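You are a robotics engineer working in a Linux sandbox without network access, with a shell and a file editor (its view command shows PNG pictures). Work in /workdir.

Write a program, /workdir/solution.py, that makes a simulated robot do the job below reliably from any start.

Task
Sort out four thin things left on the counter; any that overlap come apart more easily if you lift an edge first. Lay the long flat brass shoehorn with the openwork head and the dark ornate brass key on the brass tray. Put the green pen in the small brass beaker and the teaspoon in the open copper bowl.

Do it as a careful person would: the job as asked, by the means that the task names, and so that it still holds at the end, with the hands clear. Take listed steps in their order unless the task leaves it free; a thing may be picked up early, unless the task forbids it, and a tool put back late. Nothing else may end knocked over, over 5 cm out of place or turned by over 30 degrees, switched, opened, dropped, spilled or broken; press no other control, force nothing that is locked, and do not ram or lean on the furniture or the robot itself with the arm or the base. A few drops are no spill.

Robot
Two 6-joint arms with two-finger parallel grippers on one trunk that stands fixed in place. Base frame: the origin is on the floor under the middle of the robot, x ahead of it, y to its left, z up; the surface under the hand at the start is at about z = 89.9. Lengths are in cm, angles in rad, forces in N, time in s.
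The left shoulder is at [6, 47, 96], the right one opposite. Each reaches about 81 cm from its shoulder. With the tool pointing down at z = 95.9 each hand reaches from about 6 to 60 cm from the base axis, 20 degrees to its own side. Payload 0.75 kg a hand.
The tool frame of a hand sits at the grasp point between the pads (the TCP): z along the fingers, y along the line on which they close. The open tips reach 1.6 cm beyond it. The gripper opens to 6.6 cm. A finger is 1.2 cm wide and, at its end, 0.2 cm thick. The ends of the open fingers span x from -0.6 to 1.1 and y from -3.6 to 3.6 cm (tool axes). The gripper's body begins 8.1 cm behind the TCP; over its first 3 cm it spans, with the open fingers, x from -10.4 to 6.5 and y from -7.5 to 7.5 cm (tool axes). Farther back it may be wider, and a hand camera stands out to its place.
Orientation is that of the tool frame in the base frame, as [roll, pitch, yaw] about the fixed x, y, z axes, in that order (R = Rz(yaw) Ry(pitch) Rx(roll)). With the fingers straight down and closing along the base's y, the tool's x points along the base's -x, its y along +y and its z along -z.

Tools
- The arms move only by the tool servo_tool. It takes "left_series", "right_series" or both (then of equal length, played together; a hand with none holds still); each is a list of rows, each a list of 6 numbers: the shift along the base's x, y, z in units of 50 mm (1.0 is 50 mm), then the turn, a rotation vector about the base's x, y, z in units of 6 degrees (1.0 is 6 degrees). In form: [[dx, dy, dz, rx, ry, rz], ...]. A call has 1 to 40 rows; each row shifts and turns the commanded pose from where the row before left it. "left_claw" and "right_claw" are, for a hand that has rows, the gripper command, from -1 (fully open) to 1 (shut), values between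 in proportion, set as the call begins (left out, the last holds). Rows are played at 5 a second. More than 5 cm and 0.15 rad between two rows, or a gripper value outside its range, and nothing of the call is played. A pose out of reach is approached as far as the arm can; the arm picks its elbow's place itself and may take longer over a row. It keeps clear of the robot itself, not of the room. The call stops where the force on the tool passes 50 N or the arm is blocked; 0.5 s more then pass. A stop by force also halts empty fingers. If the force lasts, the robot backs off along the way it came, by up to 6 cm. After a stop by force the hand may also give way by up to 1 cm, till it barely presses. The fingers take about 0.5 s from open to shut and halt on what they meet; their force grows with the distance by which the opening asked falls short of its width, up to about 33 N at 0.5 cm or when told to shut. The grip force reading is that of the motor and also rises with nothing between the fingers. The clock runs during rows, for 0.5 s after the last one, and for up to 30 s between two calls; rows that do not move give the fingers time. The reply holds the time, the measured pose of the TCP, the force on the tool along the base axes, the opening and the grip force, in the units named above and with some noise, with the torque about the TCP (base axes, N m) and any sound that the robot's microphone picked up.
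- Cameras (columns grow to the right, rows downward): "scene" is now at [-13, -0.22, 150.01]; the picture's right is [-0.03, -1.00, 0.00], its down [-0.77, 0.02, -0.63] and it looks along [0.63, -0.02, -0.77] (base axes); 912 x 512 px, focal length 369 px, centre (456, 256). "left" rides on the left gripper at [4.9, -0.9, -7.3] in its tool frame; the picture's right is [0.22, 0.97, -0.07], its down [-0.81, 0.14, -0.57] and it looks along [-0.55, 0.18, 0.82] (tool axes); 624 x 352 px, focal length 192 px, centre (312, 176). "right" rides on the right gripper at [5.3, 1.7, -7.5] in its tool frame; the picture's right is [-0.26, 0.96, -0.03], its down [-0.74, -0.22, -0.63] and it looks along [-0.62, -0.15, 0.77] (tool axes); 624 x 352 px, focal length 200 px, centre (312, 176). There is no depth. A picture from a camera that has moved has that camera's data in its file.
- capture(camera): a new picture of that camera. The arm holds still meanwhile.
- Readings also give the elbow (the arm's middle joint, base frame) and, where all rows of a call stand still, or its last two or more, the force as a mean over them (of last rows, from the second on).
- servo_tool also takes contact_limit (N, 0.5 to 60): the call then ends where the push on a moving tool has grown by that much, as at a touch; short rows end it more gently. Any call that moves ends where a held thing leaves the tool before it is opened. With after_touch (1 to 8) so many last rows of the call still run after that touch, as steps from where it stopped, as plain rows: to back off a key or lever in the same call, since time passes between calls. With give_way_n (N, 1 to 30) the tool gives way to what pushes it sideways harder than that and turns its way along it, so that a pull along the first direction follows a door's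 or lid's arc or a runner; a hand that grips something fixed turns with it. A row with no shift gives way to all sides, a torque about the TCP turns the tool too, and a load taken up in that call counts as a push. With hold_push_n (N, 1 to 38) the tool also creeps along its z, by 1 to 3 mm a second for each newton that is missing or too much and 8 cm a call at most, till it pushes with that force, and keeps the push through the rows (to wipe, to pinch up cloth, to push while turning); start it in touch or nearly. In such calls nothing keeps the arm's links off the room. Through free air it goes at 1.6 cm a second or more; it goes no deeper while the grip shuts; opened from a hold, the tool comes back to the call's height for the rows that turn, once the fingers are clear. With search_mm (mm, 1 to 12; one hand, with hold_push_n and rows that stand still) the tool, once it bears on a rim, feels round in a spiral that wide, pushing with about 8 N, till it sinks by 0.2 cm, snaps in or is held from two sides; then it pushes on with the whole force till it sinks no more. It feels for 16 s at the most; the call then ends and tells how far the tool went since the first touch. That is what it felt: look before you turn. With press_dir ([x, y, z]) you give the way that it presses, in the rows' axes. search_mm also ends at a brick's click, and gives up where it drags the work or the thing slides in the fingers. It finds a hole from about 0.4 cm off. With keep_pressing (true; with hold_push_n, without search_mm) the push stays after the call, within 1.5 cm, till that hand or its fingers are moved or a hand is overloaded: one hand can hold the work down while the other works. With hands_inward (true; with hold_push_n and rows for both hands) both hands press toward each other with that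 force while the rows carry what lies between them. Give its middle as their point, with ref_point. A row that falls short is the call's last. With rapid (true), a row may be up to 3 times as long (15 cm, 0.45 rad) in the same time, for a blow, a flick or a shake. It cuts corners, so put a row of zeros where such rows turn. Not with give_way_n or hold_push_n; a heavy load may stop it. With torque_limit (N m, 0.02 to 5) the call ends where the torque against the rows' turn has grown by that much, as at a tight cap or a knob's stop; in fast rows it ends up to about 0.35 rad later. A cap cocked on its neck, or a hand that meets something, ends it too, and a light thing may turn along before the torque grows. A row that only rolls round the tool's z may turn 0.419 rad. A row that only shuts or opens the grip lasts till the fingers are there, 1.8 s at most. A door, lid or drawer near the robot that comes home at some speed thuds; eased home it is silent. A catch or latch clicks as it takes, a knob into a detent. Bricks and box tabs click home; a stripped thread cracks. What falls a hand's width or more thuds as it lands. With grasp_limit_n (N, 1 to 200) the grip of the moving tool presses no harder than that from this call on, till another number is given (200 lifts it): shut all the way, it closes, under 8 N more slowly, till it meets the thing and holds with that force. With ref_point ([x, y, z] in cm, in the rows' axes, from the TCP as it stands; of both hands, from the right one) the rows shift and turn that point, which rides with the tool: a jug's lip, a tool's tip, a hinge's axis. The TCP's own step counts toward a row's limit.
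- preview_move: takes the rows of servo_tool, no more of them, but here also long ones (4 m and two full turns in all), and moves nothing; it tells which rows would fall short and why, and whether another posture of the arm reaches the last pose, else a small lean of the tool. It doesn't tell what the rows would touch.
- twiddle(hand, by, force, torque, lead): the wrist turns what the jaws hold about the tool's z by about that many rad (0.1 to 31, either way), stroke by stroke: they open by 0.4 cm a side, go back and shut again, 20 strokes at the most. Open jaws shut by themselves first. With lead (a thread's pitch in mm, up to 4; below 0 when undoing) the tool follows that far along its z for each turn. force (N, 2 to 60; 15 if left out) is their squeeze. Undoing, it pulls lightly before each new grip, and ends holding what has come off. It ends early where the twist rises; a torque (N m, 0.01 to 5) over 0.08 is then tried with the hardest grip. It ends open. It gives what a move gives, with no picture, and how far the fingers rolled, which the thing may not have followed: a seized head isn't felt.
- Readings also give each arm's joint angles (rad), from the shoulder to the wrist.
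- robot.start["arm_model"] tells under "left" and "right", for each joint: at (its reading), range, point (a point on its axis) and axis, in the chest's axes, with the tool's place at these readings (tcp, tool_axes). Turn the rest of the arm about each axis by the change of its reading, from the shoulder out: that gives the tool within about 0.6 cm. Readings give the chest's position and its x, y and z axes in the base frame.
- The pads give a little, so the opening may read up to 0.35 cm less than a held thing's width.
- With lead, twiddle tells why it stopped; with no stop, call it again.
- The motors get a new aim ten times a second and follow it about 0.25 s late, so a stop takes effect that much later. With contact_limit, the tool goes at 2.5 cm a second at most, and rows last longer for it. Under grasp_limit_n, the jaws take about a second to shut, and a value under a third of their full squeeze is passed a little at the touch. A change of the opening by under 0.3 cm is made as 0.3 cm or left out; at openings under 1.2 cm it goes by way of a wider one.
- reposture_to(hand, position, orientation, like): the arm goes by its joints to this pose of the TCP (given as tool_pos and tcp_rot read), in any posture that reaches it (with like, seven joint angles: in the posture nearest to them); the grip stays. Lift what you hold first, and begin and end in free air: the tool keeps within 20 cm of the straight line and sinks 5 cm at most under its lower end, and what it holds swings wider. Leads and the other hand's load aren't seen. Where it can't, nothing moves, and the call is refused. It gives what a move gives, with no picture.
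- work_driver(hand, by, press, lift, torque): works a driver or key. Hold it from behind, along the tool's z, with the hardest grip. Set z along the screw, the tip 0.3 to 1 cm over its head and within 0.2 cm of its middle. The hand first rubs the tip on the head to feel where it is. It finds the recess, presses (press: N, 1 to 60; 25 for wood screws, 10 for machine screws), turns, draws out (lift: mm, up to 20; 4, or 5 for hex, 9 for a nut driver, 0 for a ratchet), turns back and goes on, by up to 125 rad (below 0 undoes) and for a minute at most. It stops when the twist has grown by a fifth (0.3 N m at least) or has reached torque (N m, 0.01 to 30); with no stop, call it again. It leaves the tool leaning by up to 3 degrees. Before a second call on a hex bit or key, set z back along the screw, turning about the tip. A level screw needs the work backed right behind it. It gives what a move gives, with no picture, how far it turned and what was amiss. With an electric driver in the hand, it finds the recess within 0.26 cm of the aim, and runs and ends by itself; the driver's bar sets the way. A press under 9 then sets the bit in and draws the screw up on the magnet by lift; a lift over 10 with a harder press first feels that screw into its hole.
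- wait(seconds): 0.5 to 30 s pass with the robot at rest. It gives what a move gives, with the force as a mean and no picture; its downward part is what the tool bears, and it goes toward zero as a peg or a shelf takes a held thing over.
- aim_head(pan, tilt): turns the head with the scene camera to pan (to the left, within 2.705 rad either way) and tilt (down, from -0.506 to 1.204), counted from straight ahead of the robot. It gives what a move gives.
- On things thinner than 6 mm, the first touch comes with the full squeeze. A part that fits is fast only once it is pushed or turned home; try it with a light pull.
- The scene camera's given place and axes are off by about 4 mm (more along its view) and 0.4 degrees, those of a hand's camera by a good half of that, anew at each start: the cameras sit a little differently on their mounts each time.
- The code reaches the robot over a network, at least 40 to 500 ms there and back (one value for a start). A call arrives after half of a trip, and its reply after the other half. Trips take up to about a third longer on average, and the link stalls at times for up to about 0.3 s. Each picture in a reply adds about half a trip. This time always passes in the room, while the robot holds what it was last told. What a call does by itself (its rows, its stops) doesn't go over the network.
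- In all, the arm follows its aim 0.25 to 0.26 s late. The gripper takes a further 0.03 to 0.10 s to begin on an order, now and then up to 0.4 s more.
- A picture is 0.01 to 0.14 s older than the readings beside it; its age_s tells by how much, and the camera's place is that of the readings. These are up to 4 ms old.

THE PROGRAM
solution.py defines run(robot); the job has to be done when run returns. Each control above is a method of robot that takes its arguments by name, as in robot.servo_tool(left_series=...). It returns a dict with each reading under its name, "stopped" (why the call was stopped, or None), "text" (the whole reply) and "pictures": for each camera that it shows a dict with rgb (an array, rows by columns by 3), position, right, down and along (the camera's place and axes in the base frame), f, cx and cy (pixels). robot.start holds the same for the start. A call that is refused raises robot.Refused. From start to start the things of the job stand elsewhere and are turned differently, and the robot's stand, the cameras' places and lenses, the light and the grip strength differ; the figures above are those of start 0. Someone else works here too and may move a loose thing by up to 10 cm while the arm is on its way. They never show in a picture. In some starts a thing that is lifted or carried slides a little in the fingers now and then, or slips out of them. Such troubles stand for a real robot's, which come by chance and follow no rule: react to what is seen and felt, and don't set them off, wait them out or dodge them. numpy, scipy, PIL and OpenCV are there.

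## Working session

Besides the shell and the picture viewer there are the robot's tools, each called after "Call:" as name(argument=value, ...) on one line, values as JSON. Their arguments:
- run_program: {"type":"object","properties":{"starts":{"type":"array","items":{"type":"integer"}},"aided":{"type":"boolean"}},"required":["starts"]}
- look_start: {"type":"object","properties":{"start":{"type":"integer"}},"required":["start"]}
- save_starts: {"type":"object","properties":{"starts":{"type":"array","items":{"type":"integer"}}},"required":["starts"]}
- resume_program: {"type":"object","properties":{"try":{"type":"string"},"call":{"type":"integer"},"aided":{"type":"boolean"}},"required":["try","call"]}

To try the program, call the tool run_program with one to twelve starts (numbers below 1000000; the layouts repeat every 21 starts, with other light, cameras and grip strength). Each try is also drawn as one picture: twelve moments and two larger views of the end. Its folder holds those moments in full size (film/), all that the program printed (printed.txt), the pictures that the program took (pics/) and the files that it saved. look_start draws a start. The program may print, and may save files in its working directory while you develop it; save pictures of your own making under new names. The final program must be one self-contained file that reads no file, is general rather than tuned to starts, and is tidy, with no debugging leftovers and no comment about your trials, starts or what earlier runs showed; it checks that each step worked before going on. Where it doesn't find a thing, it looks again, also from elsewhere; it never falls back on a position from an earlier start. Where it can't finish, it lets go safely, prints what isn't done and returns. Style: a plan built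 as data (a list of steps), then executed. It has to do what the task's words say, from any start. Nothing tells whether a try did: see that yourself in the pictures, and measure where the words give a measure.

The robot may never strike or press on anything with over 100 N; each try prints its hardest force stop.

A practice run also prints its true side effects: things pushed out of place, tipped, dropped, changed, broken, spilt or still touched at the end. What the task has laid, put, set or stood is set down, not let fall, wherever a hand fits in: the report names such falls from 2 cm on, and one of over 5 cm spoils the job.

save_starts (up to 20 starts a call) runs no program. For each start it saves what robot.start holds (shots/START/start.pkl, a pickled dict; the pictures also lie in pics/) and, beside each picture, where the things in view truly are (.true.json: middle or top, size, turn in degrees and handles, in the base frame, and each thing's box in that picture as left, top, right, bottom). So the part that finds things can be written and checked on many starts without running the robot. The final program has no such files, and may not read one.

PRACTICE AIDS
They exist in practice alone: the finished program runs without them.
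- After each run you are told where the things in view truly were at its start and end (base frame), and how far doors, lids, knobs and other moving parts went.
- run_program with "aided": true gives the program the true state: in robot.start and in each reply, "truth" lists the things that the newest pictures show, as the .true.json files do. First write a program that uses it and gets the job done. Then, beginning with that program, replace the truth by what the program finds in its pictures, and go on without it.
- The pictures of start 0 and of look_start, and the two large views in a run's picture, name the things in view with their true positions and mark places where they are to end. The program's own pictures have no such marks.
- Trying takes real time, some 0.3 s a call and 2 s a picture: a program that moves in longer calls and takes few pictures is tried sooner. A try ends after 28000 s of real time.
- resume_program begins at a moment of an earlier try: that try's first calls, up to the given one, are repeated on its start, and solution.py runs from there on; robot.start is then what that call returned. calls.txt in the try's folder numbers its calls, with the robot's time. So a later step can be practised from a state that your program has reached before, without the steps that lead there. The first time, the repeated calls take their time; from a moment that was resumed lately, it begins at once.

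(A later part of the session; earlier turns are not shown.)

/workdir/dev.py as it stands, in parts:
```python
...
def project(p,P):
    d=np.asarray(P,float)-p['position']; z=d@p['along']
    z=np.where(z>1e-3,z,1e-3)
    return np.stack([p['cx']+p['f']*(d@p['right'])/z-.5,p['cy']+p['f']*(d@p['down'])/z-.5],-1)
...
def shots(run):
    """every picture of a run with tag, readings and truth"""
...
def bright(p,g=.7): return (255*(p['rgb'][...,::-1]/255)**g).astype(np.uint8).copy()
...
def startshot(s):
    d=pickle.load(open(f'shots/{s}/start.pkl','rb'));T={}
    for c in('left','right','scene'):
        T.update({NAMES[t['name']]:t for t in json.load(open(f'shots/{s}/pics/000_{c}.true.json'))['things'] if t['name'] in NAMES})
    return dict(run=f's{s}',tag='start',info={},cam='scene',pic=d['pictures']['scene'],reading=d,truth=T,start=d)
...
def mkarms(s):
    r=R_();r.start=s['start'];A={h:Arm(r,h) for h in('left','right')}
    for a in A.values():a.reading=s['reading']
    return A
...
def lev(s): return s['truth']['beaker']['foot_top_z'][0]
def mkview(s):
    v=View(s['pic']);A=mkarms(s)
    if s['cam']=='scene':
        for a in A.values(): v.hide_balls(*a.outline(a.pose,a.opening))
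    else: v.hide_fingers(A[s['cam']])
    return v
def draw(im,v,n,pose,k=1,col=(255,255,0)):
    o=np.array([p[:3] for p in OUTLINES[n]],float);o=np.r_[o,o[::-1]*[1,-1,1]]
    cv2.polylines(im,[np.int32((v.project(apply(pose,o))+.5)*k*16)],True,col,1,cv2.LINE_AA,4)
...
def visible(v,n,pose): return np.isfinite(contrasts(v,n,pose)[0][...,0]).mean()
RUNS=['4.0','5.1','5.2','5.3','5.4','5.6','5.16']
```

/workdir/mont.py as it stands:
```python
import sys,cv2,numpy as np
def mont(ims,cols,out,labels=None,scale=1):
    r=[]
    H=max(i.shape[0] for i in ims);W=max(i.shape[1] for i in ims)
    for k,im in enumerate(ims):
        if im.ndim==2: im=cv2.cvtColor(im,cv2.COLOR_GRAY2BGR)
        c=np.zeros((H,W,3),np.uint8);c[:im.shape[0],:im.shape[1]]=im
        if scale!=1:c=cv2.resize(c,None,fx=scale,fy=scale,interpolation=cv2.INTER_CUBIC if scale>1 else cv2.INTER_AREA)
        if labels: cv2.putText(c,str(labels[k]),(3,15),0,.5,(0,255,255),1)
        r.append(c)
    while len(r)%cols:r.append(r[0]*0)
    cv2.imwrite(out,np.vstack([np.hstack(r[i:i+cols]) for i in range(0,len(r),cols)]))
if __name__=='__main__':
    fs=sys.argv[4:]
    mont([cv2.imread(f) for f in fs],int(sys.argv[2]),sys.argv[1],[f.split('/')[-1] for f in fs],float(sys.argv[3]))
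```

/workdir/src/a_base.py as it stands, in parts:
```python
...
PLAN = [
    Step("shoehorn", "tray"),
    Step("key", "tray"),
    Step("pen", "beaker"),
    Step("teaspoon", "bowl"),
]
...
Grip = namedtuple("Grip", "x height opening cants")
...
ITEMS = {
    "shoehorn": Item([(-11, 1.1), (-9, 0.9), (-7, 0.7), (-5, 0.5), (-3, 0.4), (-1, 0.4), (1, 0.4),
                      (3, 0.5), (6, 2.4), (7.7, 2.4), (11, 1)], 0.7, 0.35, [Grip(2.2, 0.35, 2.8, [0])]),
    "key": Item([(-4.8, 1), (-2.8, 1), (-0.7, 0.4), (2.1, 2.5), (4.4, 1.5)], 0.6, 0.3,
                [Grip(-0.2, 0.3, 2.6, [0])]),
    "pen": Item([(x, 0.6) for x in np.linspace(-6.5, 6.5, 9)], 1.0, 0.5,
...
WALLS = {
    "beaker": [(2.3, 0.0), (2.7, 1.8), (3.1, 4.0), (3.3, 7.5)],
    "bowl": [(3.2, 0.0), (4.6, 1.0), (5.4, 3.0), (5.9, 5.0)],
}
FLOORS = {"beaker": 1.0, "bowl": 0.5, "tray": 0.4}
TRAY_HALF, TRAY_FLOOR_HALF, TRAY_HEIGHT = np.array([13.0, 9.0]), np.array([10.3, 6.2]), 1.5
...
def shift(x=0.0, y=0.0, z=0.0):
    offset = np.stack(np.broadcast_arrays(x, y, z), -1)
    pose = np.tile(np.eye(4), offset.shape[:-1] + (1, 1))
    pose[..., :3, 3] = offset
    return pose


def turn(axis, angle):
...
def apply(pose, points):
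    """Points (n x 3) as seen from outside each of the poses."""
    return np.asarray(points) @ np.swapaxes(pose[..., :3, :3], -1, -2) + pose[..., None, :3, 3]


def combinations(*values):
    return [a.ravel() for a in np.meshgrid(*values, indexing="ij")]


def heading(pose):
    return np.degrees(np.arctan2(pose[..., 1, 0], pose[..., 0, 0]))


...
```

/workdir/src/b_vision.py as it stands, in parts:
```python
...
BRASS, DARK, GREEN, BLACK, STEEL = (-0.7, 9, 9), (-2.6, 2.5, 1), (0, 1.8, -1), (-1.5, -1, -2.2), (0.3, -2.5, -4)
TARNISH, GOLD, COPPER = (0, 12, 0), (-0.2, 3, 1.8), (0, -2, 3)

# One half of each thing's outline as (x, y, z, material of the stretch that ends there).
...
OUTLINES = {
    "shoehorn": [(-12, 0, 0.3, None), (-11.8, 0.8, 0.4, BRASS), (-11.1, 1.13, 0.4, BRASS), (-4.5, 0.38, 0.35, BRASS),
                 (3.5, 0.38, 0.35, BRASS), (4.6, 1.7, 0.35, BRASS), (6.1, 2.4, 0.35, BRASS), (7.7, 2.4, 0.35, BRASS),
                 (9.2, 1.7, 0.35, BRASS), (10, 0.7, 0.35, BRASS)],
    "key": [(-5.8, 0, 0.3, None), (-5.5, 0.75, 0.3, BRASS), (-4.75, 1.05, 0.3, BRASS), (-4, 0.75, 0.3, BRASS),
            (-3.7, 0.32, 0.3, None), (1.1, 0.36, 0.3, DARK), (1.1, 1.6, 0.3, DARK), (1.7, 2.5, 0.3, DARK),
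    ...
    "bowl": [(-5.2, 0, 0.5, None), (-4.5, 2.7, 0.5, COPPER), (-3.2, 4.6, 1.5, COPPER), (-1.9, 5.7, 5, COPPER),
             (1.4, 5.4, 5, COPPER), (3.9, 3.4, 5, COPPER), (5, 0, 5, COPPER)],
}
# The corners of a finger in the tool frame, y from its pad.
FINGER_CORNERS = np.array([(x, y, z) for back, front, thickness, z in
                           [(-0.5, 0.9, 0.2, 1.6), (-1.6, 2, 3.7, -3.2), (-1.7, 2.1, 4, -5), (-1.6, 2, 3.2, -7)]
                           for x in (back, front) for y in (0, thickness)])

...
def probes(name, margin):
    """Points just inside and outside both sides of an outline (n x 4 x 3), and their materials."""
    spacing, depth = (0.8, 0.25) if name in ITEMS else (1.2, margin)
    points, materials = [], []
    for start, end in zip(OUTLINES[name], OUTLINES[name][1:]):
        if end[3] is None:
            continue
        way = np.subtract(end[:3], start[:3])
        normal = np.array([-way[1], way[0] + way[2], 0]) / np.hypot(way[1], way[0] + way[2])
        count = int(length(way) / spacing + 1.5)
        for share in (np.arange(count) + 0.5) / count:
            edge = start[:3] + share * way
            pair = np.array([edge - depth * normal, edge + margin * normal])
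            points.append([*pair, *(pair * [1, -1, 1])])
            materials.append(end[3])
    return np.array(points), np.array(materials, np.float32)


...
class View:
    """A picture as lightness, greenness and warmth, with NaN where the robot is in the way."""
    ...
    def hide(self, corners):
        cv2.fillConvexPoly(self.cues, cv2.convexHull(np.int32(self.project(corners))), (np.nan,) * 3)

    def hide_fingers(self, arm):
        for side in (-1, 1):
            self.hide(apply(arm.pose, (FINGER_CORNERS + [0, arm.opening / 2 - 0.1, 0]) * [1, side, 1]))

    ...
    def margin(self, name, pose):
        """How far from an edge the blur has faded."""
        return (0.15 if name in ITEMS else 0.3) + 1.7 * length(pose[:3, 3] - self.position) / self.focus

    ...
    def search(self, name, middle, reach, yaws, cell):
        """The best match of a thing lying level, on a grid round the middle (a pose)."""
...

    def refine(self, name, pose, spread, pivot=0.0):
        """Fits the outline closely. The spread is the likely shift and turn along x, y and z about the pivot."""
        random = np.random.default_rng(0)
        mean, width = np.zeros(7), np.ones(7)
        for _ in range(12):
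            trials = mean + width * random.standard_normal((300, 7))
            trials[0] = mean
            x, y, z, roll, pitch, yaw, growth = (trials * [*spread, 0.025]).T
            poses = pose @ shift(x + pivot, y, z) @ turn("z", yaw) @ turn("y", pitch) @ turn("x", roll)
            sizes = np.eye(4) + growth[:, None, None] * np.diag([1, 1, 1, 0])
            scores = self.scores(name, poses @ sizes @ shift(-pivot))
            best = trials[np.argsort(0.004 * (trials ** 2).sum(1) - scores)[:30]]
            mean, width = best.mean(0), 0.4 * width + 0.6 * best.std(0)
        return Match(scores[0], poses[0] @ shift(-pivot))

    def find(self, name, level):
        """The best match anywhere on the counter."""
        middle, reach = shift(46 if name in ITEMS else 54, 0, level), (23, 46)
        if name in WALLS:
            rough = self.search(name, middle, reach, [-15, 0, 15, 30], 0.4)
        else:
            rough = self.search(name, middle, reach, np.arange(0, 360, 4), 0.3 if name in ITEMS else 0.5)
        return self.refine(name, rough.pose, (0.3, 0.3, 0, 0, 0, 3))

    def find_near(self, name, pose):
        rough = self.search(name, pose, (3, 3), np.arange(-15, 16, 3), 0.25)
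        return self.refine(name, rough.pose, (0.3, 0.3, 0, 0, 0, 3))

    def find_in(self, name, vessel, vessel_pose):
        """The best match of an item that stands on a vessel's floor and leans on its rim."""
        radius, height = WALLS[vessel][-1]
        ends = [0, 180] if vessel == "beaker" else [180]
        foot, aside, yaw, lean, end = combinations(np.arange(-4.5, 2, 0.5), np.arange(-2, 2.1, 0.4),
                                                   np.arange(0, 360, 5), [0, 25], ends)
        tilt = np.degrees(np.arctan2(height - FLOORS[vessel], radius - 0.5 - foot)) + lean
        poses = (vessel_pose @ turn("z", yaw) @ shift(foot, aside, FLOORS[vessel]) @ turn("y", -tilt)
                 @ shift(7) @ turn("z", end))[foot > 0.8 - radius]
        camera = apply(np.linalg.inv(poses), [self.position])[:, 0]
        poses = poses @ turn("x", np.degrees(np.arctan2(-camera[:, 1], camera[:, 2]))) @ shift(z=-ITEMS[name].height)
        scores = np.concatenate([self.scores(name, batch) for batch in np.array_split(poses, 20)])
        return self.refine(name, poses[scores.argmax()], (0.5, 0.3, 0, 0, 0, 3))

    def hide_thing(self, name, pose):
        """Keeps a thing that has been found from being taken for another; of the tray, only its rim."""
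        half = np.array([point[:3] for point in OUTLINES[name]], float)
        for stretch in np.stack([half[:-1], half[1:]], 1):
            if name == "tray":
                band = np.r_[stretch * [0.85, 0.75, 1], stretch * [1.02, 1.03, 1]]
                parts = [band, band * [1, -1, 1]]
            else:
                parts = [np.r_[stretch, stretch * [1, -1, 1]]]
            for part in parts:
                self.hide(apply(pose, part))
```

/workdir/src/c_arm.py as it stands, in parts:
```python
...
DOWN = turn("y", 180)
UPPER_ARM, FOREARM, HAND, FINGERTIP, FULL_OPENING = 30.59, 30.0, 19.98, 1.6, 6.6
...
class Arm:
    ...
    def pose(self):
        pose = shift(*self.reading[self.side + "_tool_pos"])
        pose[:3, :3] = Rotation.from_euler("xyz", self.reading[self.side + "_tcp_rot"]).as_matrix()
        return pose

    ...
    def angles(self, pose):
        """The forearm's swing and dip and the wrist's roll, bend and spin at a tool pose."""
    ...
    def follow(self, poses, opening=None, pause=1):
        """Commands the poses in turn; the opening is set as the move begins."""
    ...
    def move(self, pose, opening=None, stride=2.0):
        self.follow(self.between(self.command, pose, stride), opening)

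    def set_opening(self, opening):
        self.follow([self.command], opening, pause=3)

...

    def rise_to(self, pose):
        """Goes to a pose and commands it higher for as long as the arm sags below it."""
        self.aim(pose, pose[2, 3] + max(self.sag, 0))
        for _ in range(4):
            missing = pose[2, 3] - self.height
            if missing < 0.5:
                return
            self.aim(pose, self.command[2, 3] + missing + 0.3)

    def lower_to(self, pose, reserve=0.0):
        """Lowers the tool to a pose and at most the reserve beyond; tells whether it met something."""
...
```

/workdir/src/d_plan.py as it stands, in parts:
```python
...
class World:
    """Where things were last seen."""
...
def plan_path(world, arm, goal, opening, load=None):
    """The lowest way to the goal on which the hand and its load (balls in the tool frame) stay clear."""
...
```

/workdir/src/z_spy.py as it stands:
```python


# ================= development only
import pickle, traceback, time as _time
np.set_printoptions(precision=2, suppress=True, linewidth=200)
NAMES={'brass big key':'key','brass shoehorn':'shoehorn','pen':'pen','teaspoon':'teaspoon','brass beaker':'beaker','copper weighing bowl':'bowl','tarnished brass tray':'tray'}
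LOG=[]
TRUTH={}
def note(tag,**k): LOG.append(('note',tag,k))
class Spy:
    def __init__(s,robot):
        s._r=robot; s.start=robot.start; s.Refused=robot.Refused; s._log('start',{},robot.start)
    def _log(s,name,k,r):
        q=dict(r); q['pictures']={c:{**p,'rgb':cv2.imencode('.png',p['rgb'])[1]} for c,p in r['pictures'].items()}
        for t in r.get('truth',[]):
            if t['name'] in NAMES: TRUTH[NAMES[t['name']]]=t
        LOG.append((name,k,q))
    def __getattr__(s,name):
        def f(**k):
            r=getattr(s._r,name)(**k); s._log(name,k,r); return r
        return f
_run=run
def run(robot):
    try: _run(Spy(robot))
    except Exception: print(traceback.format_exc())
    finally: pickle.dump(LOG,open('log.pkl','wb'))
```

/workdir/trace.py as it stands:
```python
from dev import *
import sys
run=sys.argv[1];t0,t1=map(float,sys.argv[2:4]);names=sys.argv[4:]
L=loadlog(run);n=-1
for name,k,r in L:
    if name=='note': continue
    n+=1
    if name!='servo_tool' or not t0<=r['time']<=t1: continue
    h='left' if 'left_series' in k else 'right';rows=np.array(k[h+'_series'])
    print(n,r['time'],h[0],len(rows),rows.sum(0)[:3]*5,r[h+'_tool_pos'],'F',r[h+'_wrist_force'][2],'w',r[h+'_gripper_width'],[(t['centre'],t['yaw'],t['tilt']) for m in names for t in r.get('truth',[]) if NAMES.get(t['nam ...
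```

```bash
cd /workdir && python3 - <<'EOF'
p='src/b_vision.py';s=open(p).read()
s=s.replace('''TARNISH, GOLD, COPPER = (0, 12, 0), (-0.2, 3, 1.8), (0, -2, 3)
''','''TARNISH, GOLD, COPPER, LIT, BRASS_ON_BRASS = (0, 12, 0), (-0.2, 3, 1.8), (0, -2, 3), (3, 0, 0), (-5, -4, 8)
''')
s=s.replace('''(3.9, 3.4, 5, COPPER), (5, 0, 5, COPPER)],
}
''','''(3.9, 3.4, 5, COPPER), (5, 0, 5, COPPER)],
    "counter edge": [(0, 0, 0, None), (0, 36, 0, LIT)],
}
OUTLINES["shoehorn on tray"] = [(x, y, z, BRASS_ON_BRASS) for x, y, z, _ in OUTLINES["shoehorn"]]
LANDMARKS = ["counter edge", "beaker", "bowl", "tray"]
''')
s=s.replace("(0.8, 0.25) if name in ITEMS else (1.2, margin)","(1.2, margin) if name in LANDMARKS else (0.8, 0.25)").replace("(0.15 if name in ITEMS else 0.3)","(0.3 if name in LANDMARKS else 0.15)")
s=s[:s.index("    def find(self")]+'''    def find(self, name, level):
        """The best match within the arms' reach."""
        if name == "counter edge":
            return self.search(name, shift(29, 0, level), (10, 0), np.arange(-30, 30, 0.5), 0.3)
        if name in WALLS:
            rough = self.search(name, shift(54, 0, level), (23, 46), [-15, 0, 15, 30], 0.4)
        elif name == "tray":
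            rough = self.search(name, shift(56, 0, level), (25, 46), np.arange(0, 180, 4), 0.5)
        else:
            rough = self.search(name, shift(45, 0, level), (25, 48), np.arange(0, 360, 4), 0.3)
        return self.refine(name, rough.pose)

    def find_on_tray(self, name, tray):
        name = "shoehorn on tray" if name == "shoehorn" else name
        rough = self.search(name, tray @ shift(z=FLOORS["tray"]), TRAY_FLOOR_HALF, np.arange(0, 360, 3), 0.25)
        return self.refine(name, rough.pose)

    def find_in_vessel(self, name, vessel, vessel_pose):
        """The best match of an item that stands on a vessel's floor and leans on its rim."""
        radius, height = WALLS[vessel][-1]
        foot, aside, yaw, lean, end = combinations(np.arange(1 - radius, 2, 0.6), np.arange(-2, 2.1, 0.4),
                                                   np.arange(0, 360, 5), [0, 25], [0, 180])
        tilt = np.degrees(np.arctan2(height - FLOORS[vessel], radius - 0.5 - foot)) + lean
        poses = (vessel_pose @ turn("z", yaw) @ shift(foot, aside, FLOORS[vessel]) @ turn("y", -tilt)
                 @ shift(7) @ turn("z", end))
        camera = apply(np.linalg.inv(poses), [self.position])[:, 0]
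        poses = poses @ turn("x", np.degrees(np.arctan2(-camera[:, 1], camera[:, 2]))) @ shift(z=-ITEMS[name].height)
        scores = np.concatenate([self.scores(name, batch) for batch in np.array_split(poses, 20)])
        return self.refine(name, poses[scores.argmax()])

    def hide_thing(self, name, pose):
        """Keeps what has been found from being taken for something else; of the tray, only its rim."""
        if name == "counter edge":
            self.hide(apply(pose, [(x, y, 0) for x in (-4, 0) for y in (-60, 60)]))
            return
        half = np.array([point[:3] for point in OUTLINES[name]], float)
        for stretch in np.stack([half[:-1], half[1:]], 1):
            if name == "tray":
                band = np.r_[stretch * [0.85, 0.75, 1], stretch * [1.02, 1.03, 1]]
                self.hide(apply(pose, band))
                self.hide(apply(pose, band * [1, -1, 1]))
            else:
                self.hide(apply(pose, np.r_[stretch, stretch * [1, -1, 1]]))
'''
s=s.replace("def refine(self, name, pose, spread, pivot=0.0):","def refine(self, name, pose, spread=(0.3, 0.3, 0, 0, 0, 3), pivot=0.0):")
open(p,'w').write(s)

p='src/c_arm.py';s=open(p).read()
s=s.replace('''    def rise_to(self''','''    def heave(self, rise):
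        """Commands the tool higher by the shoulder alone, so that it doesn't scrape while that joint sticks."""
        reach = self.command[:3, 3] - self.shoulder
        hinge = shift(*self.shoulder) @ turn("z", self.angles(self.command)[0])
        angle = np.degrees(rise / (reach @ hinge[:3, 0]))
        self.follow(hinge @ turn("y", -angle * np.linspace(0, 1, 5)[1:]) @ np.linalg.inv(hinge) @ self.command)

    def lift_off(self, rise):
        wanted = self.height + rise
        for _ in range(5):
            if self.height < wanted - 0.4:
                self.heave(wanted - self.height + max(0.5 - self.sag, 0))

    def rise_to(self''')
open(p,'w').write(s)
EOF
cat > src/x_exp.py <<'EOF'


def tpose(n,level):
    t=TRUTH[n]
    return shift(*t['centre'][:2],level)@turn('z',t['yaw']+{'shoehorn':-90,'key':90}.get(n,0))

def one(grip,flip,lean,cant=0):
    corner = 0.6 * np.sin(np.radians(lean))
    depth = (grip.height - grip.opening / 2 * np.sin(np.radians(np.abs(cant)))) / np.cos(np.radians(cant))
    return (shift(grip.x, 0, grip.height) @ turn("z", flip) @ turn("x", cant)@ shift(-corner, 0, np.abs(corner) - depth) @ turn("y", lean) @ DOWN @ shift(-0.25, 0, -FINGERTIP))

def run(robot):
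    a=Arm(robot,'right');level=TRUTH['pen']['foot_top_z'][0];n='key'
    world=World(level,robot.start['pictures']['scene']['position'])
    def sight(pose,gx,tag):
        note(tag,item=n);v=View(robot.capture(camera='right')['pictures']['right']);v.hide_fingers(a)
        m=v.refine(n,v.search(n,pose,(3,2),np.arange(-16,17,2),.15).pose,(.6,.25,.1,0,3,2),gx)
        return shift(*apply(m.pose,[[gx,0,0]])[0,:2],level)@turn('z',heading(m.pose))@shift(-gx),m.score
    first=True
    for gx,lean,relieve in [(-.2,-28,0),(-.2,-28,1),(-.2,0,1),(-.9,-28,1),(.3,-28,1),(-.2,28,1),(-.9,28,1),(-.2,-14,1)]:
        grip=Grip(gx,.3,2.6,[0]);gs=[one(grip,f,l) for f in(0,180) for l in(lean,-lean)]
        G=[g for g in gs if g[0,0]<0 and g[2,0]*lean>=-1e-6][0];p=tpose(n,level)
        try:
            if first: a.follow(plan_path(world,a,shift(z=8)@p@G,6.6));first=False
            a.move(shift(z=3)@p@G,2.6);p,s1=sight(p,gx,'hover')
            a.lower_to(shift(z=1)@p@G);p,s2=sight(p,gx,'low')
            a.lower_to(p@G,.8);p,s3=sight(p,gx,'touch');e=(np.linalg.inv(p@G)@a.pose)[:3,3];sag=a.sag;t0=tpose(n,level)
            if relieve: a.heave(.2-a.sag)
            a.set_opening(0);w=a.opening;note('shut',item=n);robot.capture(camera='right');t1=tpose(n,level);p1=a.pose
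            print(gx,lean,relieve,'scores %.2f %.2f %.2f'%(s1,s2,s3),'err',e,'sag %.1f'%sag,'w',w,'pushed',(t1-t0)[:2,3],'F',a.reading['right_wrist_force'][2])
            a.lift_off(2);note('lift',item=n);robot.capture(camera='right');print('    lifted w',a.opening,(a.pose-p1)[:3,3],'sag %.1f'%a.sag,np.array(TRUTH[n]['foot_top_z'])-level,TRUTH[n]['tilt'])
            a.lower_to(p@G)
        except Setback as e: print('    ',str(e)[:70])
        a.set_opening(2.6);a.lift_off(3)
EOF
cat src/a_base.py src/c_arm.py src/b_vision.py src/d_plan.py src/x_exp.py src/z_spy.py > solution.py
```

```text
(no output)
```

Call:
run_program(starts=[1], aided=true)

```text
start 1: the program ran to its end; ended at 203 s after 174 calls; force stops 0; side effects: none; picture: runs/008_start1/film.png
truly, at the start (base frame, cm): brass big key middle [49.1, -23.4, 89.7], turned -83.0 degrees; tarnished brass tray middle [67.7, -24.6, 90.2], turned -85.0 degrees; teaspoon middle [54.2, -9.2, 90.2], turned -83.0 degrees; copper weighing bowl middle [64.8, 2.1, 92.0], turned 83.0 degrees; brass shoehorn middle [48.2, -11.1, 89.7], turned -3.0 degrees; pen middle [34.4, 16.5, 90.0], turned -87.0 degrees; brass beaker middle [58.8, 22.2, 93.2], turned 84.0 degrees
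truly, at the end (base frame, cm): brass big key middle [49.1, -27.4, 89.7], turned -59.0 degrees; tarnished brass tray middle [67.7, -24.6, 90.2], turned -85.0 degrees; teaspoon middle [54.2, -9.2, 90.2], turned -83.0 degrees; copper weighing bowl middle [64.8, 2.1, 92.0], turned 83.0 degrees; brass shoehorn middle [46.7, -11.3, 89.7], turned 6.0 degrees; pen middle [34.4, 16.5, 90.0], turned -87.0 degrees; brass beaker middle [58.8, 22.2, 93.2], turned 84.0 degrees; guarantee card middle [72.1, -40.2, 89.6], turned 7.0 degrees; steel stove kettle middle [87.2, -15.2, 95.6], turned -173.0 degrees; left hot plate heat dial middle [88.1, -36.3, 93.8], turned to 210.0 degrees (shut 210.0, open 0.0); red polishing bar middle [79.7, 2.1, 90.9], turned -48.0 degrees; tinned tea cup middle [84.3, -48.4, 92.5], turned -103.0 degrees; steel stove kettle lid middle [88.9, -15.0, 103.0], turned -173.0 degrees; counter kettle bail middle [89.2, -15.0, 107.3], turned to 0.0 degrees (shut 0.0, open 70.0); right stock cupboard door middle [38.4, -21.1, 50.5], turned to 0.0 degrees (shut 0.0, open 108.0)
truly, parts that move: counter kettle bail turns from 0 (shut) to 70 (open) degrees: 0 at the start, 0 to 0 on the way, 0 at the end; left hot plate heat dial turns from 210 (shut) to 0 (open) degrees: 210 at the start, 210 to 210 on the way, 210 at the end; right stock cupboard door turns from 0 (shut) to 108 (open) degrees: 0 at the start, 0 to 0 on the way, 0 at the end
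-0.2 -28 0 scores 0.41 0.24 0.19 err [-0.38  0.14  0.33] sag -0.7 w 1.12 pushed [0.  0.4] F 4.6
    lifted w 0.21 [0.03 0.05 1.91] sag 1.5 [-0.2  0.6] 89
-0.2 -28 1 scores 0.36 0.25 0.12 err [0.46 1.25 0.1 ] sag -0.7 w 1.14 pushed [-0.3  0.3] F 2.1
    lifted w 0.0 [0.08 0.06 2.02] sag 1.4 [-0.2  0.6] 89
-0.2 0 1 scores 0.47 0.45 0.41 err [-0.08  0.05 -0.13] sag -0.8 w 0.85 pushed [0.2 0.4] F -0.6
    lifted w 0.85 [ 0.09 -0.04  2.21] sag 1.7 [2.  2.9] 92
-0.9 -28 1 scores 0.37 0.33 0.14 err [-0.28  0.13  0.3 ] sag -1.1 w 0.98 pushed [-0.2  0.3] F -0.9
     stopped in row 5 (right hand): the held thing left the tool; the comma
0.3 -28 1 scores 0.44 0.33 0.14 err [-0.71  0.24  0.53] sag -0.7 w 0.67 pushed [0.  0.6] F 0.0
     stopped in row 5 (right hand): the held thing left the tool; the comma
-0.2 28 1 scores 0.46 0.47 0.45 err [ 0.25  0.1  -0.31] sag -0.7 w 0.61 pushed [0.  0.1] F 8.7
     stopped in row 5 (right hand): the held thing left the tool; the comma
     stopped in row 3 (right hand): the held thing left the tool; the comma
-0.2 -14 1 scores 0.38 0.33 0.32 err [-0.2   0.11 -0.4 ] sag -0.7 w 0.0 pushed [0. 0.] F -0.3
    lifted w 0.0 [0.09 0.06 1.63] sag 0.9 [-0.2  0.6] 89
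```

```bash
cd /workdir && cat > t11.py <<'EOF'
from dev import *
ims=[];ls=[]
for s in shots('8.1'):
    if s['tag'] in('low','touch','shut') and s['cam']=='right':
        v=mkview(s);im=bright(s['pic']);u=np.int32(v.project(apply(mkarms(s)['right'].pose,[[0,0,1.6]]))[0])
        ims.append(im[u[1]-100:u[1]+50,u[0]-90:u[0]+90]);ls.append(s['tag']+' %.2f'%s['reading']['right_gripper_width'])
mont(ims,6,'tmp/z.png',ls,1.75)
EOF
python3 t11.py
```

```text
(no output)
```

View /workdir/tmp/z.png

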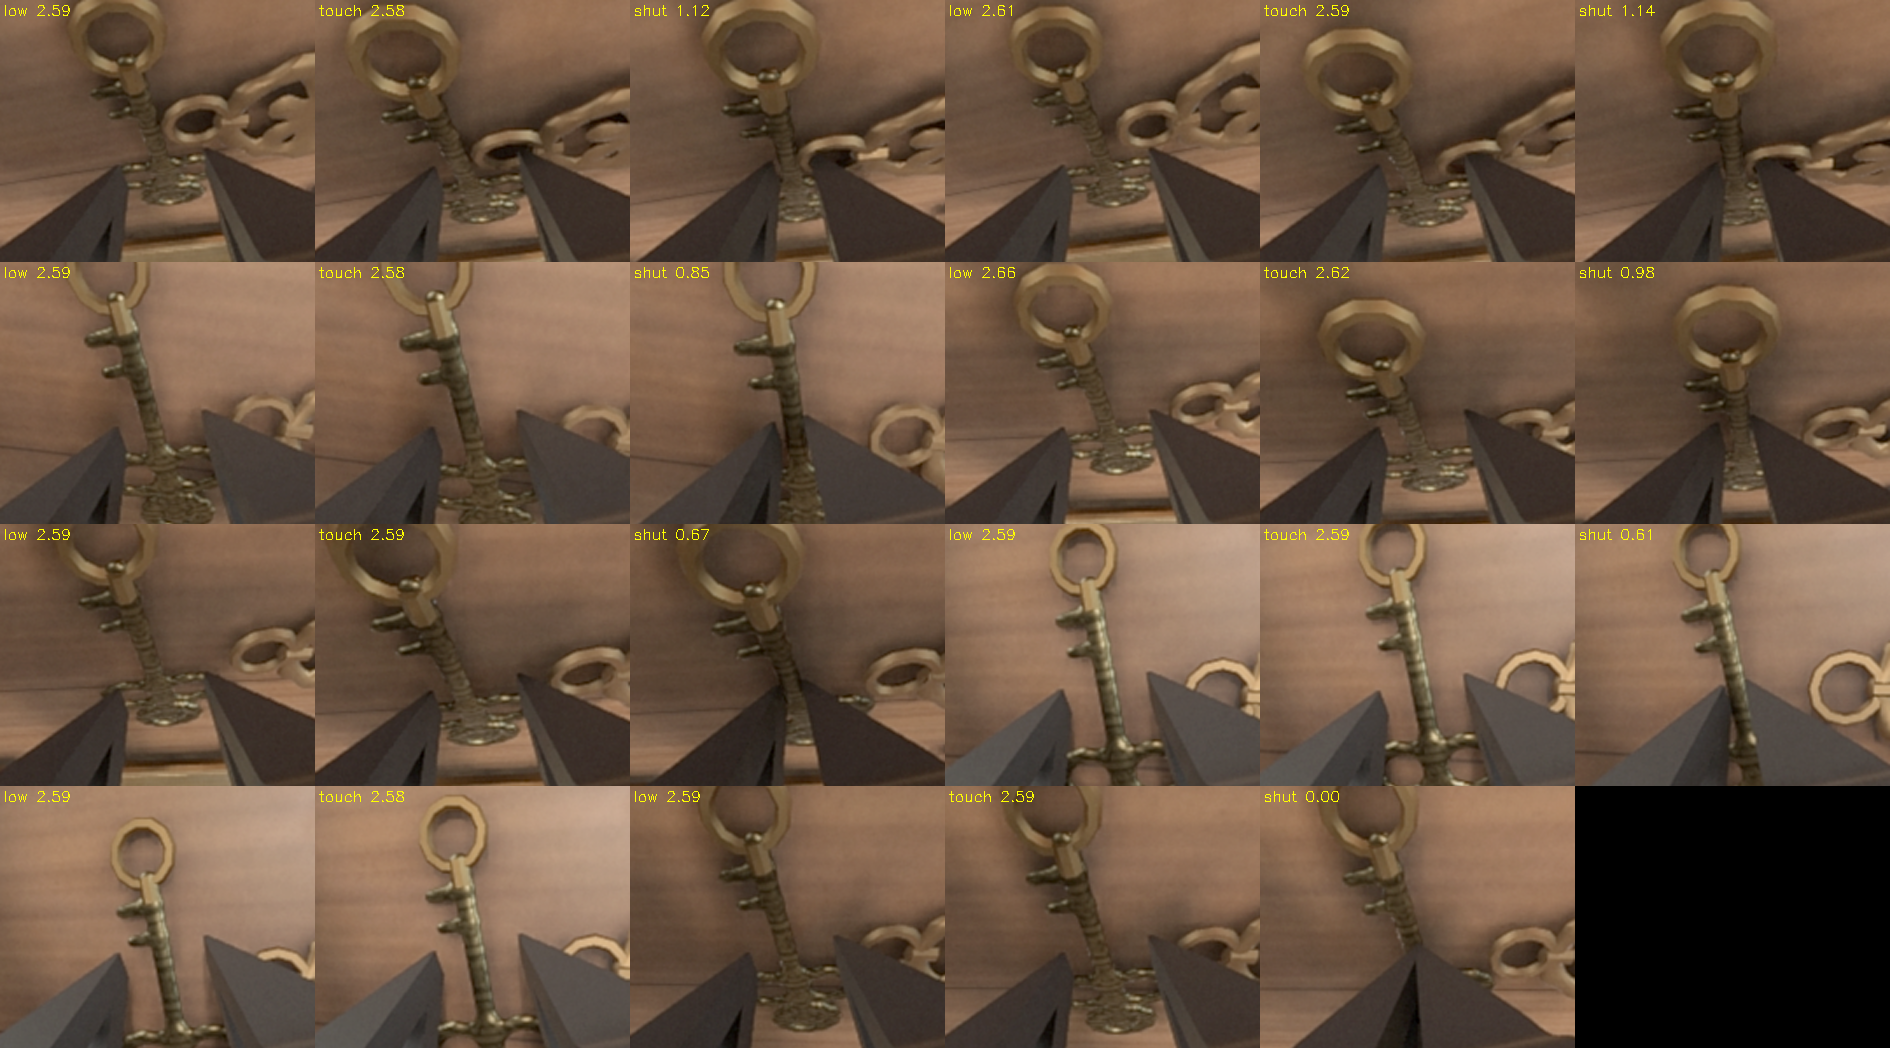

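```bash
cd /workdir && python3 trace.py 8.1 50 203 | cut -c1-90 | awk '{print}' | sed -n '1,200p' | awk 'NR<22 || NR>60'; python3 -c "
from dev import *
s=startshot(1);print(s['truth']['key'],s['truth']['shoehorn'],lev(s))"
```

```text
39 51.4 r 4 [0. 0. 0.] [48.07, -24.48, 91.06] F 2.1 w 1.14 []
41 53.1 r 5 [0.15 0.1  2.35] [48.14, -24.4, 92.11] F -6.7 w 0.0 []
42 54.7 r 5 [0.03 0.02 0.95] [48.15, -24.42, 93.08] F -8.2 w 0.0 []
44 56.5 r 5 [ 0.08 -1.4  -1.24] [48.28, -25.88, 93.38] F -1.7 w 0.0 []
45 57.7 r 3 [-0.05  0.06 -1.45] [48.45, -25.68, 92.33] F 6.2 w 0.0 []
46 58.7 r 2 [-0.22 -0.14 -0.71] [48.25, -25.82, 91.6] F 6.5 w 0.0 []
47 59.7 r 2 [-0.02 -0.   -0.3 ] [48.21, -25.84, 91.35] F 7.1 w 0.0 []
48 61.5 r 4 [0. 0. 0.] [48.19, -25.85, 91.3] F 4.5 w 2.59 []
49 63.0 r 5 [0.22 0.15 4.  ] [48.22, -25.71, 93.44] F -5.9 w 2.59 []
50 64.6 r 5 [0.01 0.01 0.86] [48.26, -25.68, 94.3] F -4.1 w 2.59 []
51 68.6 r 17 [ 0.31 -0.32 -1.57] [48.49, -25.89, 94.11] F -4.5 w 2.59 []
53 70.0 r 3 [ 0.05  0.5  -1.41] [48.78, -25.54, 93.18] F 4.2 w 2.59 []
54 71.0 r 2 [-0.24  0.15 -0.76] [48.49, -25.28, 92.43] F 5.0 w 2.59 []
55 72.0 r 2 [ 0.05 -0.11 -0.3 ] [48.51, -25.27, 92.13] F 5.7 w 2.59 []
57 73.1 r 2 [ 0.16 -0.22 -0.3 ] [48.57, -25.52, 91.58] F 0.8 w 2.59 []
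58 74.1 r 2 [ 0.1   0.03 -0.3 ] [48.62, -25.57, 91.26] F 1.8 w 2.59 []
59 75.1 r 2 [ 0.05  0.08 -0.3 ] [48.76, -25.47, 91.25] F 7.7 w 2.59 []
60 76.1 r 2 [-0.09 -0.02 -0.3 ] [48.78, -25.46, 91.23] F 15.5 w 2.58 []
62 77.8 r 5 [0.09 0.05 0.99] [48.77, -25.47, 91.24] F 8.2 w 2.58 []
63 79.4 r 4 [0. 0. 0.] [48.76, -25.44, 91.25] F -0.6 w 0.85 []
65 81.1 r 5 [0.15 0.07 2.32] [48.89, -25.44, 92.3] F -1.4 w 0.85 []
114 134.5 r 5 [0.15 0.08 2.29] [48.93, -26.1, 92.57] F -1.4 w 0.0 [] stopped in row 5 (rig
115 136.1 r 4 [0. 0. 0.] [48.89, -26.13, 92.54] F -1.5 w 2.59 []
116 137.7 r 5 [0.11 0.06 3.48] [49.05, -26.14, 94.88] F -6.6 w 2.59 []
117 139.3 r 5 [-0.   -0.    0.66] [49.09, -26.12, 95.46] F -4.4 w 2.59 []
118 144.1 r 21 [ 0.24  0.88 -2.63] [49.38, -25.04, 94.36] F -5.2 w 2.59 []
120 145.5 r 3 [-0.25 -0.08 -1.6 ] [49.05, -25.4, 91.49] F 4.8 w 2.59 []
122 146.7 r 2 [ 0.24  0.12 -0.5 ] [49.36, -25.19, 92.1] F -4.2 w 2.59 []
123 147.6 r 2 [-0.07 -0.09 -0.3 ] [49.35, -25.21, 91.79] F 4.2 w 2.59 []
124 148.6 r 2 [-0.06 -0.07 -0.3 ] [49.27, -25.22, 91.48] F 10.2 w 2.58 []
125 149.6 r 2 [ 0.02 -0.06 -0.3 ] [49.25, -25.22, 91.48] F 11.7 w 2.59 []
126 150.6 r 2 [ 0.04 -0.06 -0.3 ] [49.25, -25.22, 91.47] F 11.9 w 2.59 []
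128 152.3 r 5 [0.08 0.04 0.89] [49.25, -25.22, 91.48] F -1.1 w 2.59 []
129 153.9 r 4 [0. 0. 0.] [49.22, -25.24, 91.43] F 8.7 w 0.61 []
131 155.7 r 5 [0.14 0.06 2.26] [49.3, -25.24, 92.15] F 0.8 w 0.0 [] stopped in row 5 (righ
132 157.3 r 4 [0. 0. 0.] [49.32, -25.24, 92.13] F -2.7 w 2.59 []
133 158.9 r 5 [0.14 0.07 3.49] [49.53, -25.15, 93.94] F -7.4 w 2.59 []
134 160.5 r 5 [-0.01 -0.    1.19] [49.54, -25.13, 95.41] F 4.5 w 2.59 []
135 161.6 r 3 [-0.73 -0.28 -2.75] [48.79, -25.35, 94.63] F 1.0 w 2.59 []
137 163.0 r 3 [-0.31  0.04 -1.79] [48.28, -25.49, 91.9] F 3.5 w 2.59 []
139 164.2 r 2 [ 0.38  0.09 -0.38] [48.65, -25.29, 92.26] F -4.6 w 2.59 []
140 165.1 r 2 [ 0.01 -0.11 -0.3 ] [48.71, -25.33, 92.15] F 4.8 w 2.59 []
141 166.1 r 2 [-0.05 -0.07 -0.3 ] [48.62, -25.34, 91.71] F 4.4 w 2.59 []
142 167.1 r 2 [ 0.04 -0.06 -0.3 ] [48.65, -25.41, 91.47] F 9.4 w 2.59 []
143 168.1 r 2 [ 0.01  0.01 -0.3 ] [48.66, -25.41, 91.46] F 9.7 w 2.59 []
144 169.1 r 2 [ 0.    0.01 -0.3 ] [48.67, -25.4, 91.45] F 18.4 w 2.58 []
146 170.8 r 5 [0.12 0.06 1.24] [48.68, -25.41, 91.47] F 1.5 w 2.61 []
147 172.4 r 4 [0. 0. 0.] [48.8, -25.47, 91.71] F 0.7 w 0.0 [] stopped in row 3 (right hand
148 174.0 r 4 [0. 0. 0.] [48.82, -25.51, 91.71] F 0.4 w 2.59 []
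149 175.6 r 5 [0.17 0.08 3.51] [49.0, -25.38, 93.69] F -8.9 w 2.59 []
150 177.2 r 5 [0.01 0.   1.02] [49.1, -25.31, 95.03] F 1.9 w 2.59 []
151 180.6 r 14 [-0.76 -0.17 -1.98] [48.28, -25.56, 93.63] F -1.0 w 2.59 []
153 181.9 r 3 [-0.61 -0.16 -0.96] [47.54, -25.64, 92.66] F -0.7 w 2.59 []
154 182.9 r 2 [ 0.13 -0.08 -0.43] [47.63, -25.74, 92.51] F -0.4 w 2.59 []
155 183.9 r 2 [ 0.04  0.02 -0.37] [47.74, -25.69, 92.52] F 3.0 w 2.59 []
156 184.9 r 2 [-0.07 -0.03 -0.3 ] [47.57, -25.79, 92.1] F 1.3 w 2.59 []
158 186.1 r 2 [ 0.16 -0.   -0.32] [47.78, -25.75, 92.09] F 2.7 w 2.59 []
159 187.1 r 2 [-0.05 -0.04 -0.3 ] [47.69, -25.81, 91.78] F 3.2 w 2.59 []
160 188.0 r 2 [ 0.04  0.02 -0.3 ] [47.74, -25.78, 91.73] F 3.7 w 2.59 []
161 189.0 r 2 [-0.01 -0.01 -0.3 ] [47.81, -25.74, 91.69] F 4.7 w 2.59 []
163 190.8 r 5 [0.08 0.04 0.91] [47.74, -25.83, 91.66] F -3.7 w 2.59 []
164 192.4 r 4 [0. 0. 0.] [47.78, -25.83, 91.67] F -0.3 w 0.0 []
166 194.1 r 5 [0.13 0.07 2.28] [47.87, -25.77, 93.3] F -4.7 w 0.0 []
168 195.4 r 3 [-0.11 -0.1  -1.43] [47.64, -25.92, 93.38] F -1.9 w 0.0 []
169 196.8 r 3 [ 0.12  0.05 -1.49] [48.05, -25.68, 92.31] F 5.9 w 0.0 []
170 197.8 r 2 [-0.29 -0.19 -0.74] [47.74, -25.85, 91.56] F 7.1 w 0.0 []
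171 198.8 r 2 [ 0.02 -0.02 -0.3 ] [47.87, -25.81, 91.48] F 10.9 w 0.0 []
172 199.8 r 2 [-0.11 -0.06 -0.3 ] [47.9, -25.77, 91.45] F 14.6 w 0.0 []
173 201.4 r 4 [0. 0. 0.] [47.84, -25.94, 91.26] F 7.2 w 2.59 []
174 203.0 r 5 [0.34 0.17 4.86] [47.96, -25.86, 93.99] F -4.4 w 2.59 []
{'name': 'brass big key', 'centre': [49.1, -23.4, 89.7], 'size': [5.1, 0.6, 11.6], 'yaw': -83.0, 'tilt': 89, 'foot_top_z': [89.3, 90.1], 'box': [511, 224, 531, 252]} {'name': 'brass shoehorn', 'centre': [48.2, -11.1, 89.7], 'size': [5.0, 0.7, 24.0], 'yaw': -3.0, 'tilt': 89, 'foot_top_z': [89.1, 90.3], 'box': [437, 234, 522, 248]} 89.5
```

```bash
cd /workdir && cat > t11.py <<'EOF'
from dev import *
import warnings;warnings.simplefilter('ignore')
from multiprocessing import Pool
cv2.setNumThreads(1)
def go(r):
    out=[]
    for s in shots(r):
        if s['cam']!='scene' or s['info'].get('item') not in ITEMS: continue
        pl=dict(PLAN)[s['info']['item']];v=mkview(s)
        if s['tag']=='survey': m0=v.find(pl,lev(s))
        if s['tag'] in('above','down'):
            m=v.find(pl,lev(s));out.append((pl,s['tag'],r,'vis %.2f survey %.2f stored %.2f found %.2f'%(visible(v,pl,m0.pose),m0.score,v.scores(pl,m0.pose[None])[0],m.score),(m.pose-m0.pose)[:2,3]))
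    return out
for o in sorted(sum(Pool(2).map(go,RUNS),[]),key=lambda o:o[:3]): print(*o)
EOF
python3 t11.py
```

```text
beaker above 4.0 vis 0.78 survey 0.73 stored 0.56 found 0.56 [-0.16 -0.15]
beaker above 5.1 vis 1.00 survey 0.69 stored 0.68 found 0.69 [ 0.13 -0.01]
beaker above 5.16 vis 1.00 survey 0.66 stored 0.70 found 0.70 [0.04 0.03]
beaker above 5.2 vis 1.00 survey 0.68 stored 0.65 found 0.67 [0.18 0.08]
beaker above 5.3 vis 1.00 survey 0.71 stored 0.33 found 0.56 [-1.47 -0.62]
beaker above 5.4 vis 1.00 survey 0.65 stored 0.66 found 0.66 [-0.14 -0.11]
beaker above 5.6 vis 1.00 survey 0.63 stored 0.63 found 0.63 [0.05 0.04]
beaker down 5.1 vis 0.83 survey 0.69 stored 0.49 found 0.59 [ 0.18 -0.47]
beaker down 5.16 vis 0.92 survey 0.66 stored 0.62 found 0.64 [-0.03  0.09]
beaker down 5.2 vis 0.89 survey 0.68 stored 0.25 found 0.31 [-3.74 -0.77]
beaker down 5.3 vis 0.31 survey 0.71 stored -0.08 found 0.14 [  9.2  -10.55]
beaker down 5.4 vis 0.39 survey 0.65 stored 0.08 found 0.24 [-0.05  0.51]
beaker down 5.6 vis 0.39 survey 0.63 stored 0.14 found 0.19 [ 0.53 -0.72]
bowl above 4.0 vis 0.70 survey 0.61 stored 0.46 found 0.46 [-0.01 -0.01]
bowl above 5.1 vis 0.64 survey 0.61 stored 0.30 found 0.36 [-0.12  0.44]
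bowl above 5.16 vis 0.82 survey 0.57 stored 0.43 found 0.48 [-0.25 -0.23]
bowl above 5.2 vis 0.93 survey 0.62 stored 0.63 found 0.63 [-0.09 -0.04]
bowl above 5.3 vis 0.59 survey 0.59 stored 0.39 found 0.43 [0.01 0.45]
bowl above 5.4 vis 0.93 survey 0.55 stored 0.55 found 0.58 [-0.07  0.27]
bowl above 5.6 vis 0.68 survey 0.51 stored 0.37 found 0.40 [-0.21  0.36]
bowl down 5.1 vis 0.52 survey 0.61 stored 0.05 found 0.22 [ 5.57 23.53]
bowl down 5.16 vis 0.59 survey 0.57 stored 0.38 found 0.42 [-0.12 -0.5 ]
bowl down 5.2 vis 0.45 survey 0.62 stored 0.26 found 0.32 [ 0.43 -0.9 ]
bowl down 5.3 vis 0.45 survey 0.59 stored 0.30 found 0.33 [0.26 0.35]
bowl down 5.4 vis 0.61 survey 0.55 stored 0.37 found 0.42 [ 0.08 -0.39]
bowl down 5.6 vis 0.32 survey 0.51 stored 0.17 found 0.18 [ 0.42 -0.06]
tray above 4.0 vis 0.89 survey 0.70 stored 0.59 found 0.61 [0.1  0.08]
tray above 4.0 vis 0.84 survey 0.72 stored 0.61 found 0.63 [-0.2  -0.26]
tray above 5.1 vis 0.85 survey 0.66 stored 0.52 found 0.55 [ 0.12 -0.03]
tray above 5.16 vis 0.84 survey 0.65 stored 0.56 found 0.57 [ 0.09 -0.08]
tray above 5.16 vis 0.85 survey 0.65 stored 0.54 found 0.55 [-0.22  0.09]
tray above 5.2 vis 0.84 survey 0.62 stored 0.58 found 0.59 [-0.23 -0.46]
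tray above 5.2 vis 0.85 survey 0.57 stored 0.56 found 0.59 [-0.12 -0.03]
tray above 5.3 vis 0.85 survey 0.50 stored 0.27 found 0.39 [-0.01  0.16]
tray above 5.3 vis 0.85 survey 0.47 stored 0.36 found 0.42 [-0.09 -0.04]
tray above 5.4 vis 0.85 survey 0.71 stored 0.58 found 0.59 [0.02 0.05]
tray above 5.4 vis 0.84 survey 0.69 stored 0.60 found 0.61 [-0.14  0.18]
tray above 5.6 vis 0.84 survey 0.66 stored 0.56 found 0.57 [-0.29  0.2 ]
tray above 5.6 vis 0.85 survey 0.66 stored 0.57 found 0.59 [-0.17 -0.01]
tray down 5.1 vis 0.82 survey 0.66 stored 0.51 found 0.56 [-0.63 -0.18]
tray down 5.16 vis 0.78 survey 0.65 stored 0.52 found 0.53 [ 0.11 -0.13]
tray down 5.16 vis 0.85 survey 0.65 stored 0.54 found 0.57 [-0.02 -0.07]
tray down 5.2 vis 0.81 survey 0.62 stored 0.51 found 0.62 [-0.5  -0.56]
tray down 5.2 vis 0.86 survey 0.57 stored 0.56 found 0.59 [-0.3   0.25]
tray down 5.3 vis 0.84 survey 0.50 stored 0.25 found 0.34 [ 0.72 -0.97]
tray down 5.3 vis 0.86 survey 0.47 stored 0.32 found 0.42 [-0.04 -0.01]
tray down 5.4 vis 0.80 survey 0.71 stored 0.54 found 0.55 [ 0.03 -0.01]
tray down 5.4 vis 0.88 survey 0.69 stored 0.62 found 0.63 [0.02 0.35]
tray down 5.6 vis 0.78 survey 0.66 stored 0.52 found 0.54 [-0.27 -0.02]
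tray down 5.6 vis 0.86 survey 0.66 stored 0.58 found 0.62 [-0.47 -0.26]
```

```bash
cd /workdir && cat > t11.py <<'EOF'
from dev import *
import warnings;warnings.simplefilter('ignore')
ims=[];ls=[]
for r in['5.3','5.2','5.4']:
    for s in shots(r):
        if s['cam']!='scene' or s['info'].get('item')!='pen': continue
        v=mkview(s);m=v.find('beaker',lev(s));k=5;im=bright(s['pic']);im[np.isnan(v.cues[...,0])]//=2;im=cv2.resize(im,None,fx=k,fy=k,interpolation=cv2.INTER_CUBIC);draw(im,v,'beaker',m.pose,k)
        u=np.int32(v.project(tpose(s,'beaker')[:3,3]+[0,0,8])*k);ims.append(im[u[1]-170:u[1]+170,u[0]-200:u[0]+200]);ls.append(r+s['tag']+str((m.pose-tpose(s,'beaker'))[:2,3]))
mont(ims,3,'tmp/z.png',ls)
EOF
python3 t11.py
```

```text
(no output)
```

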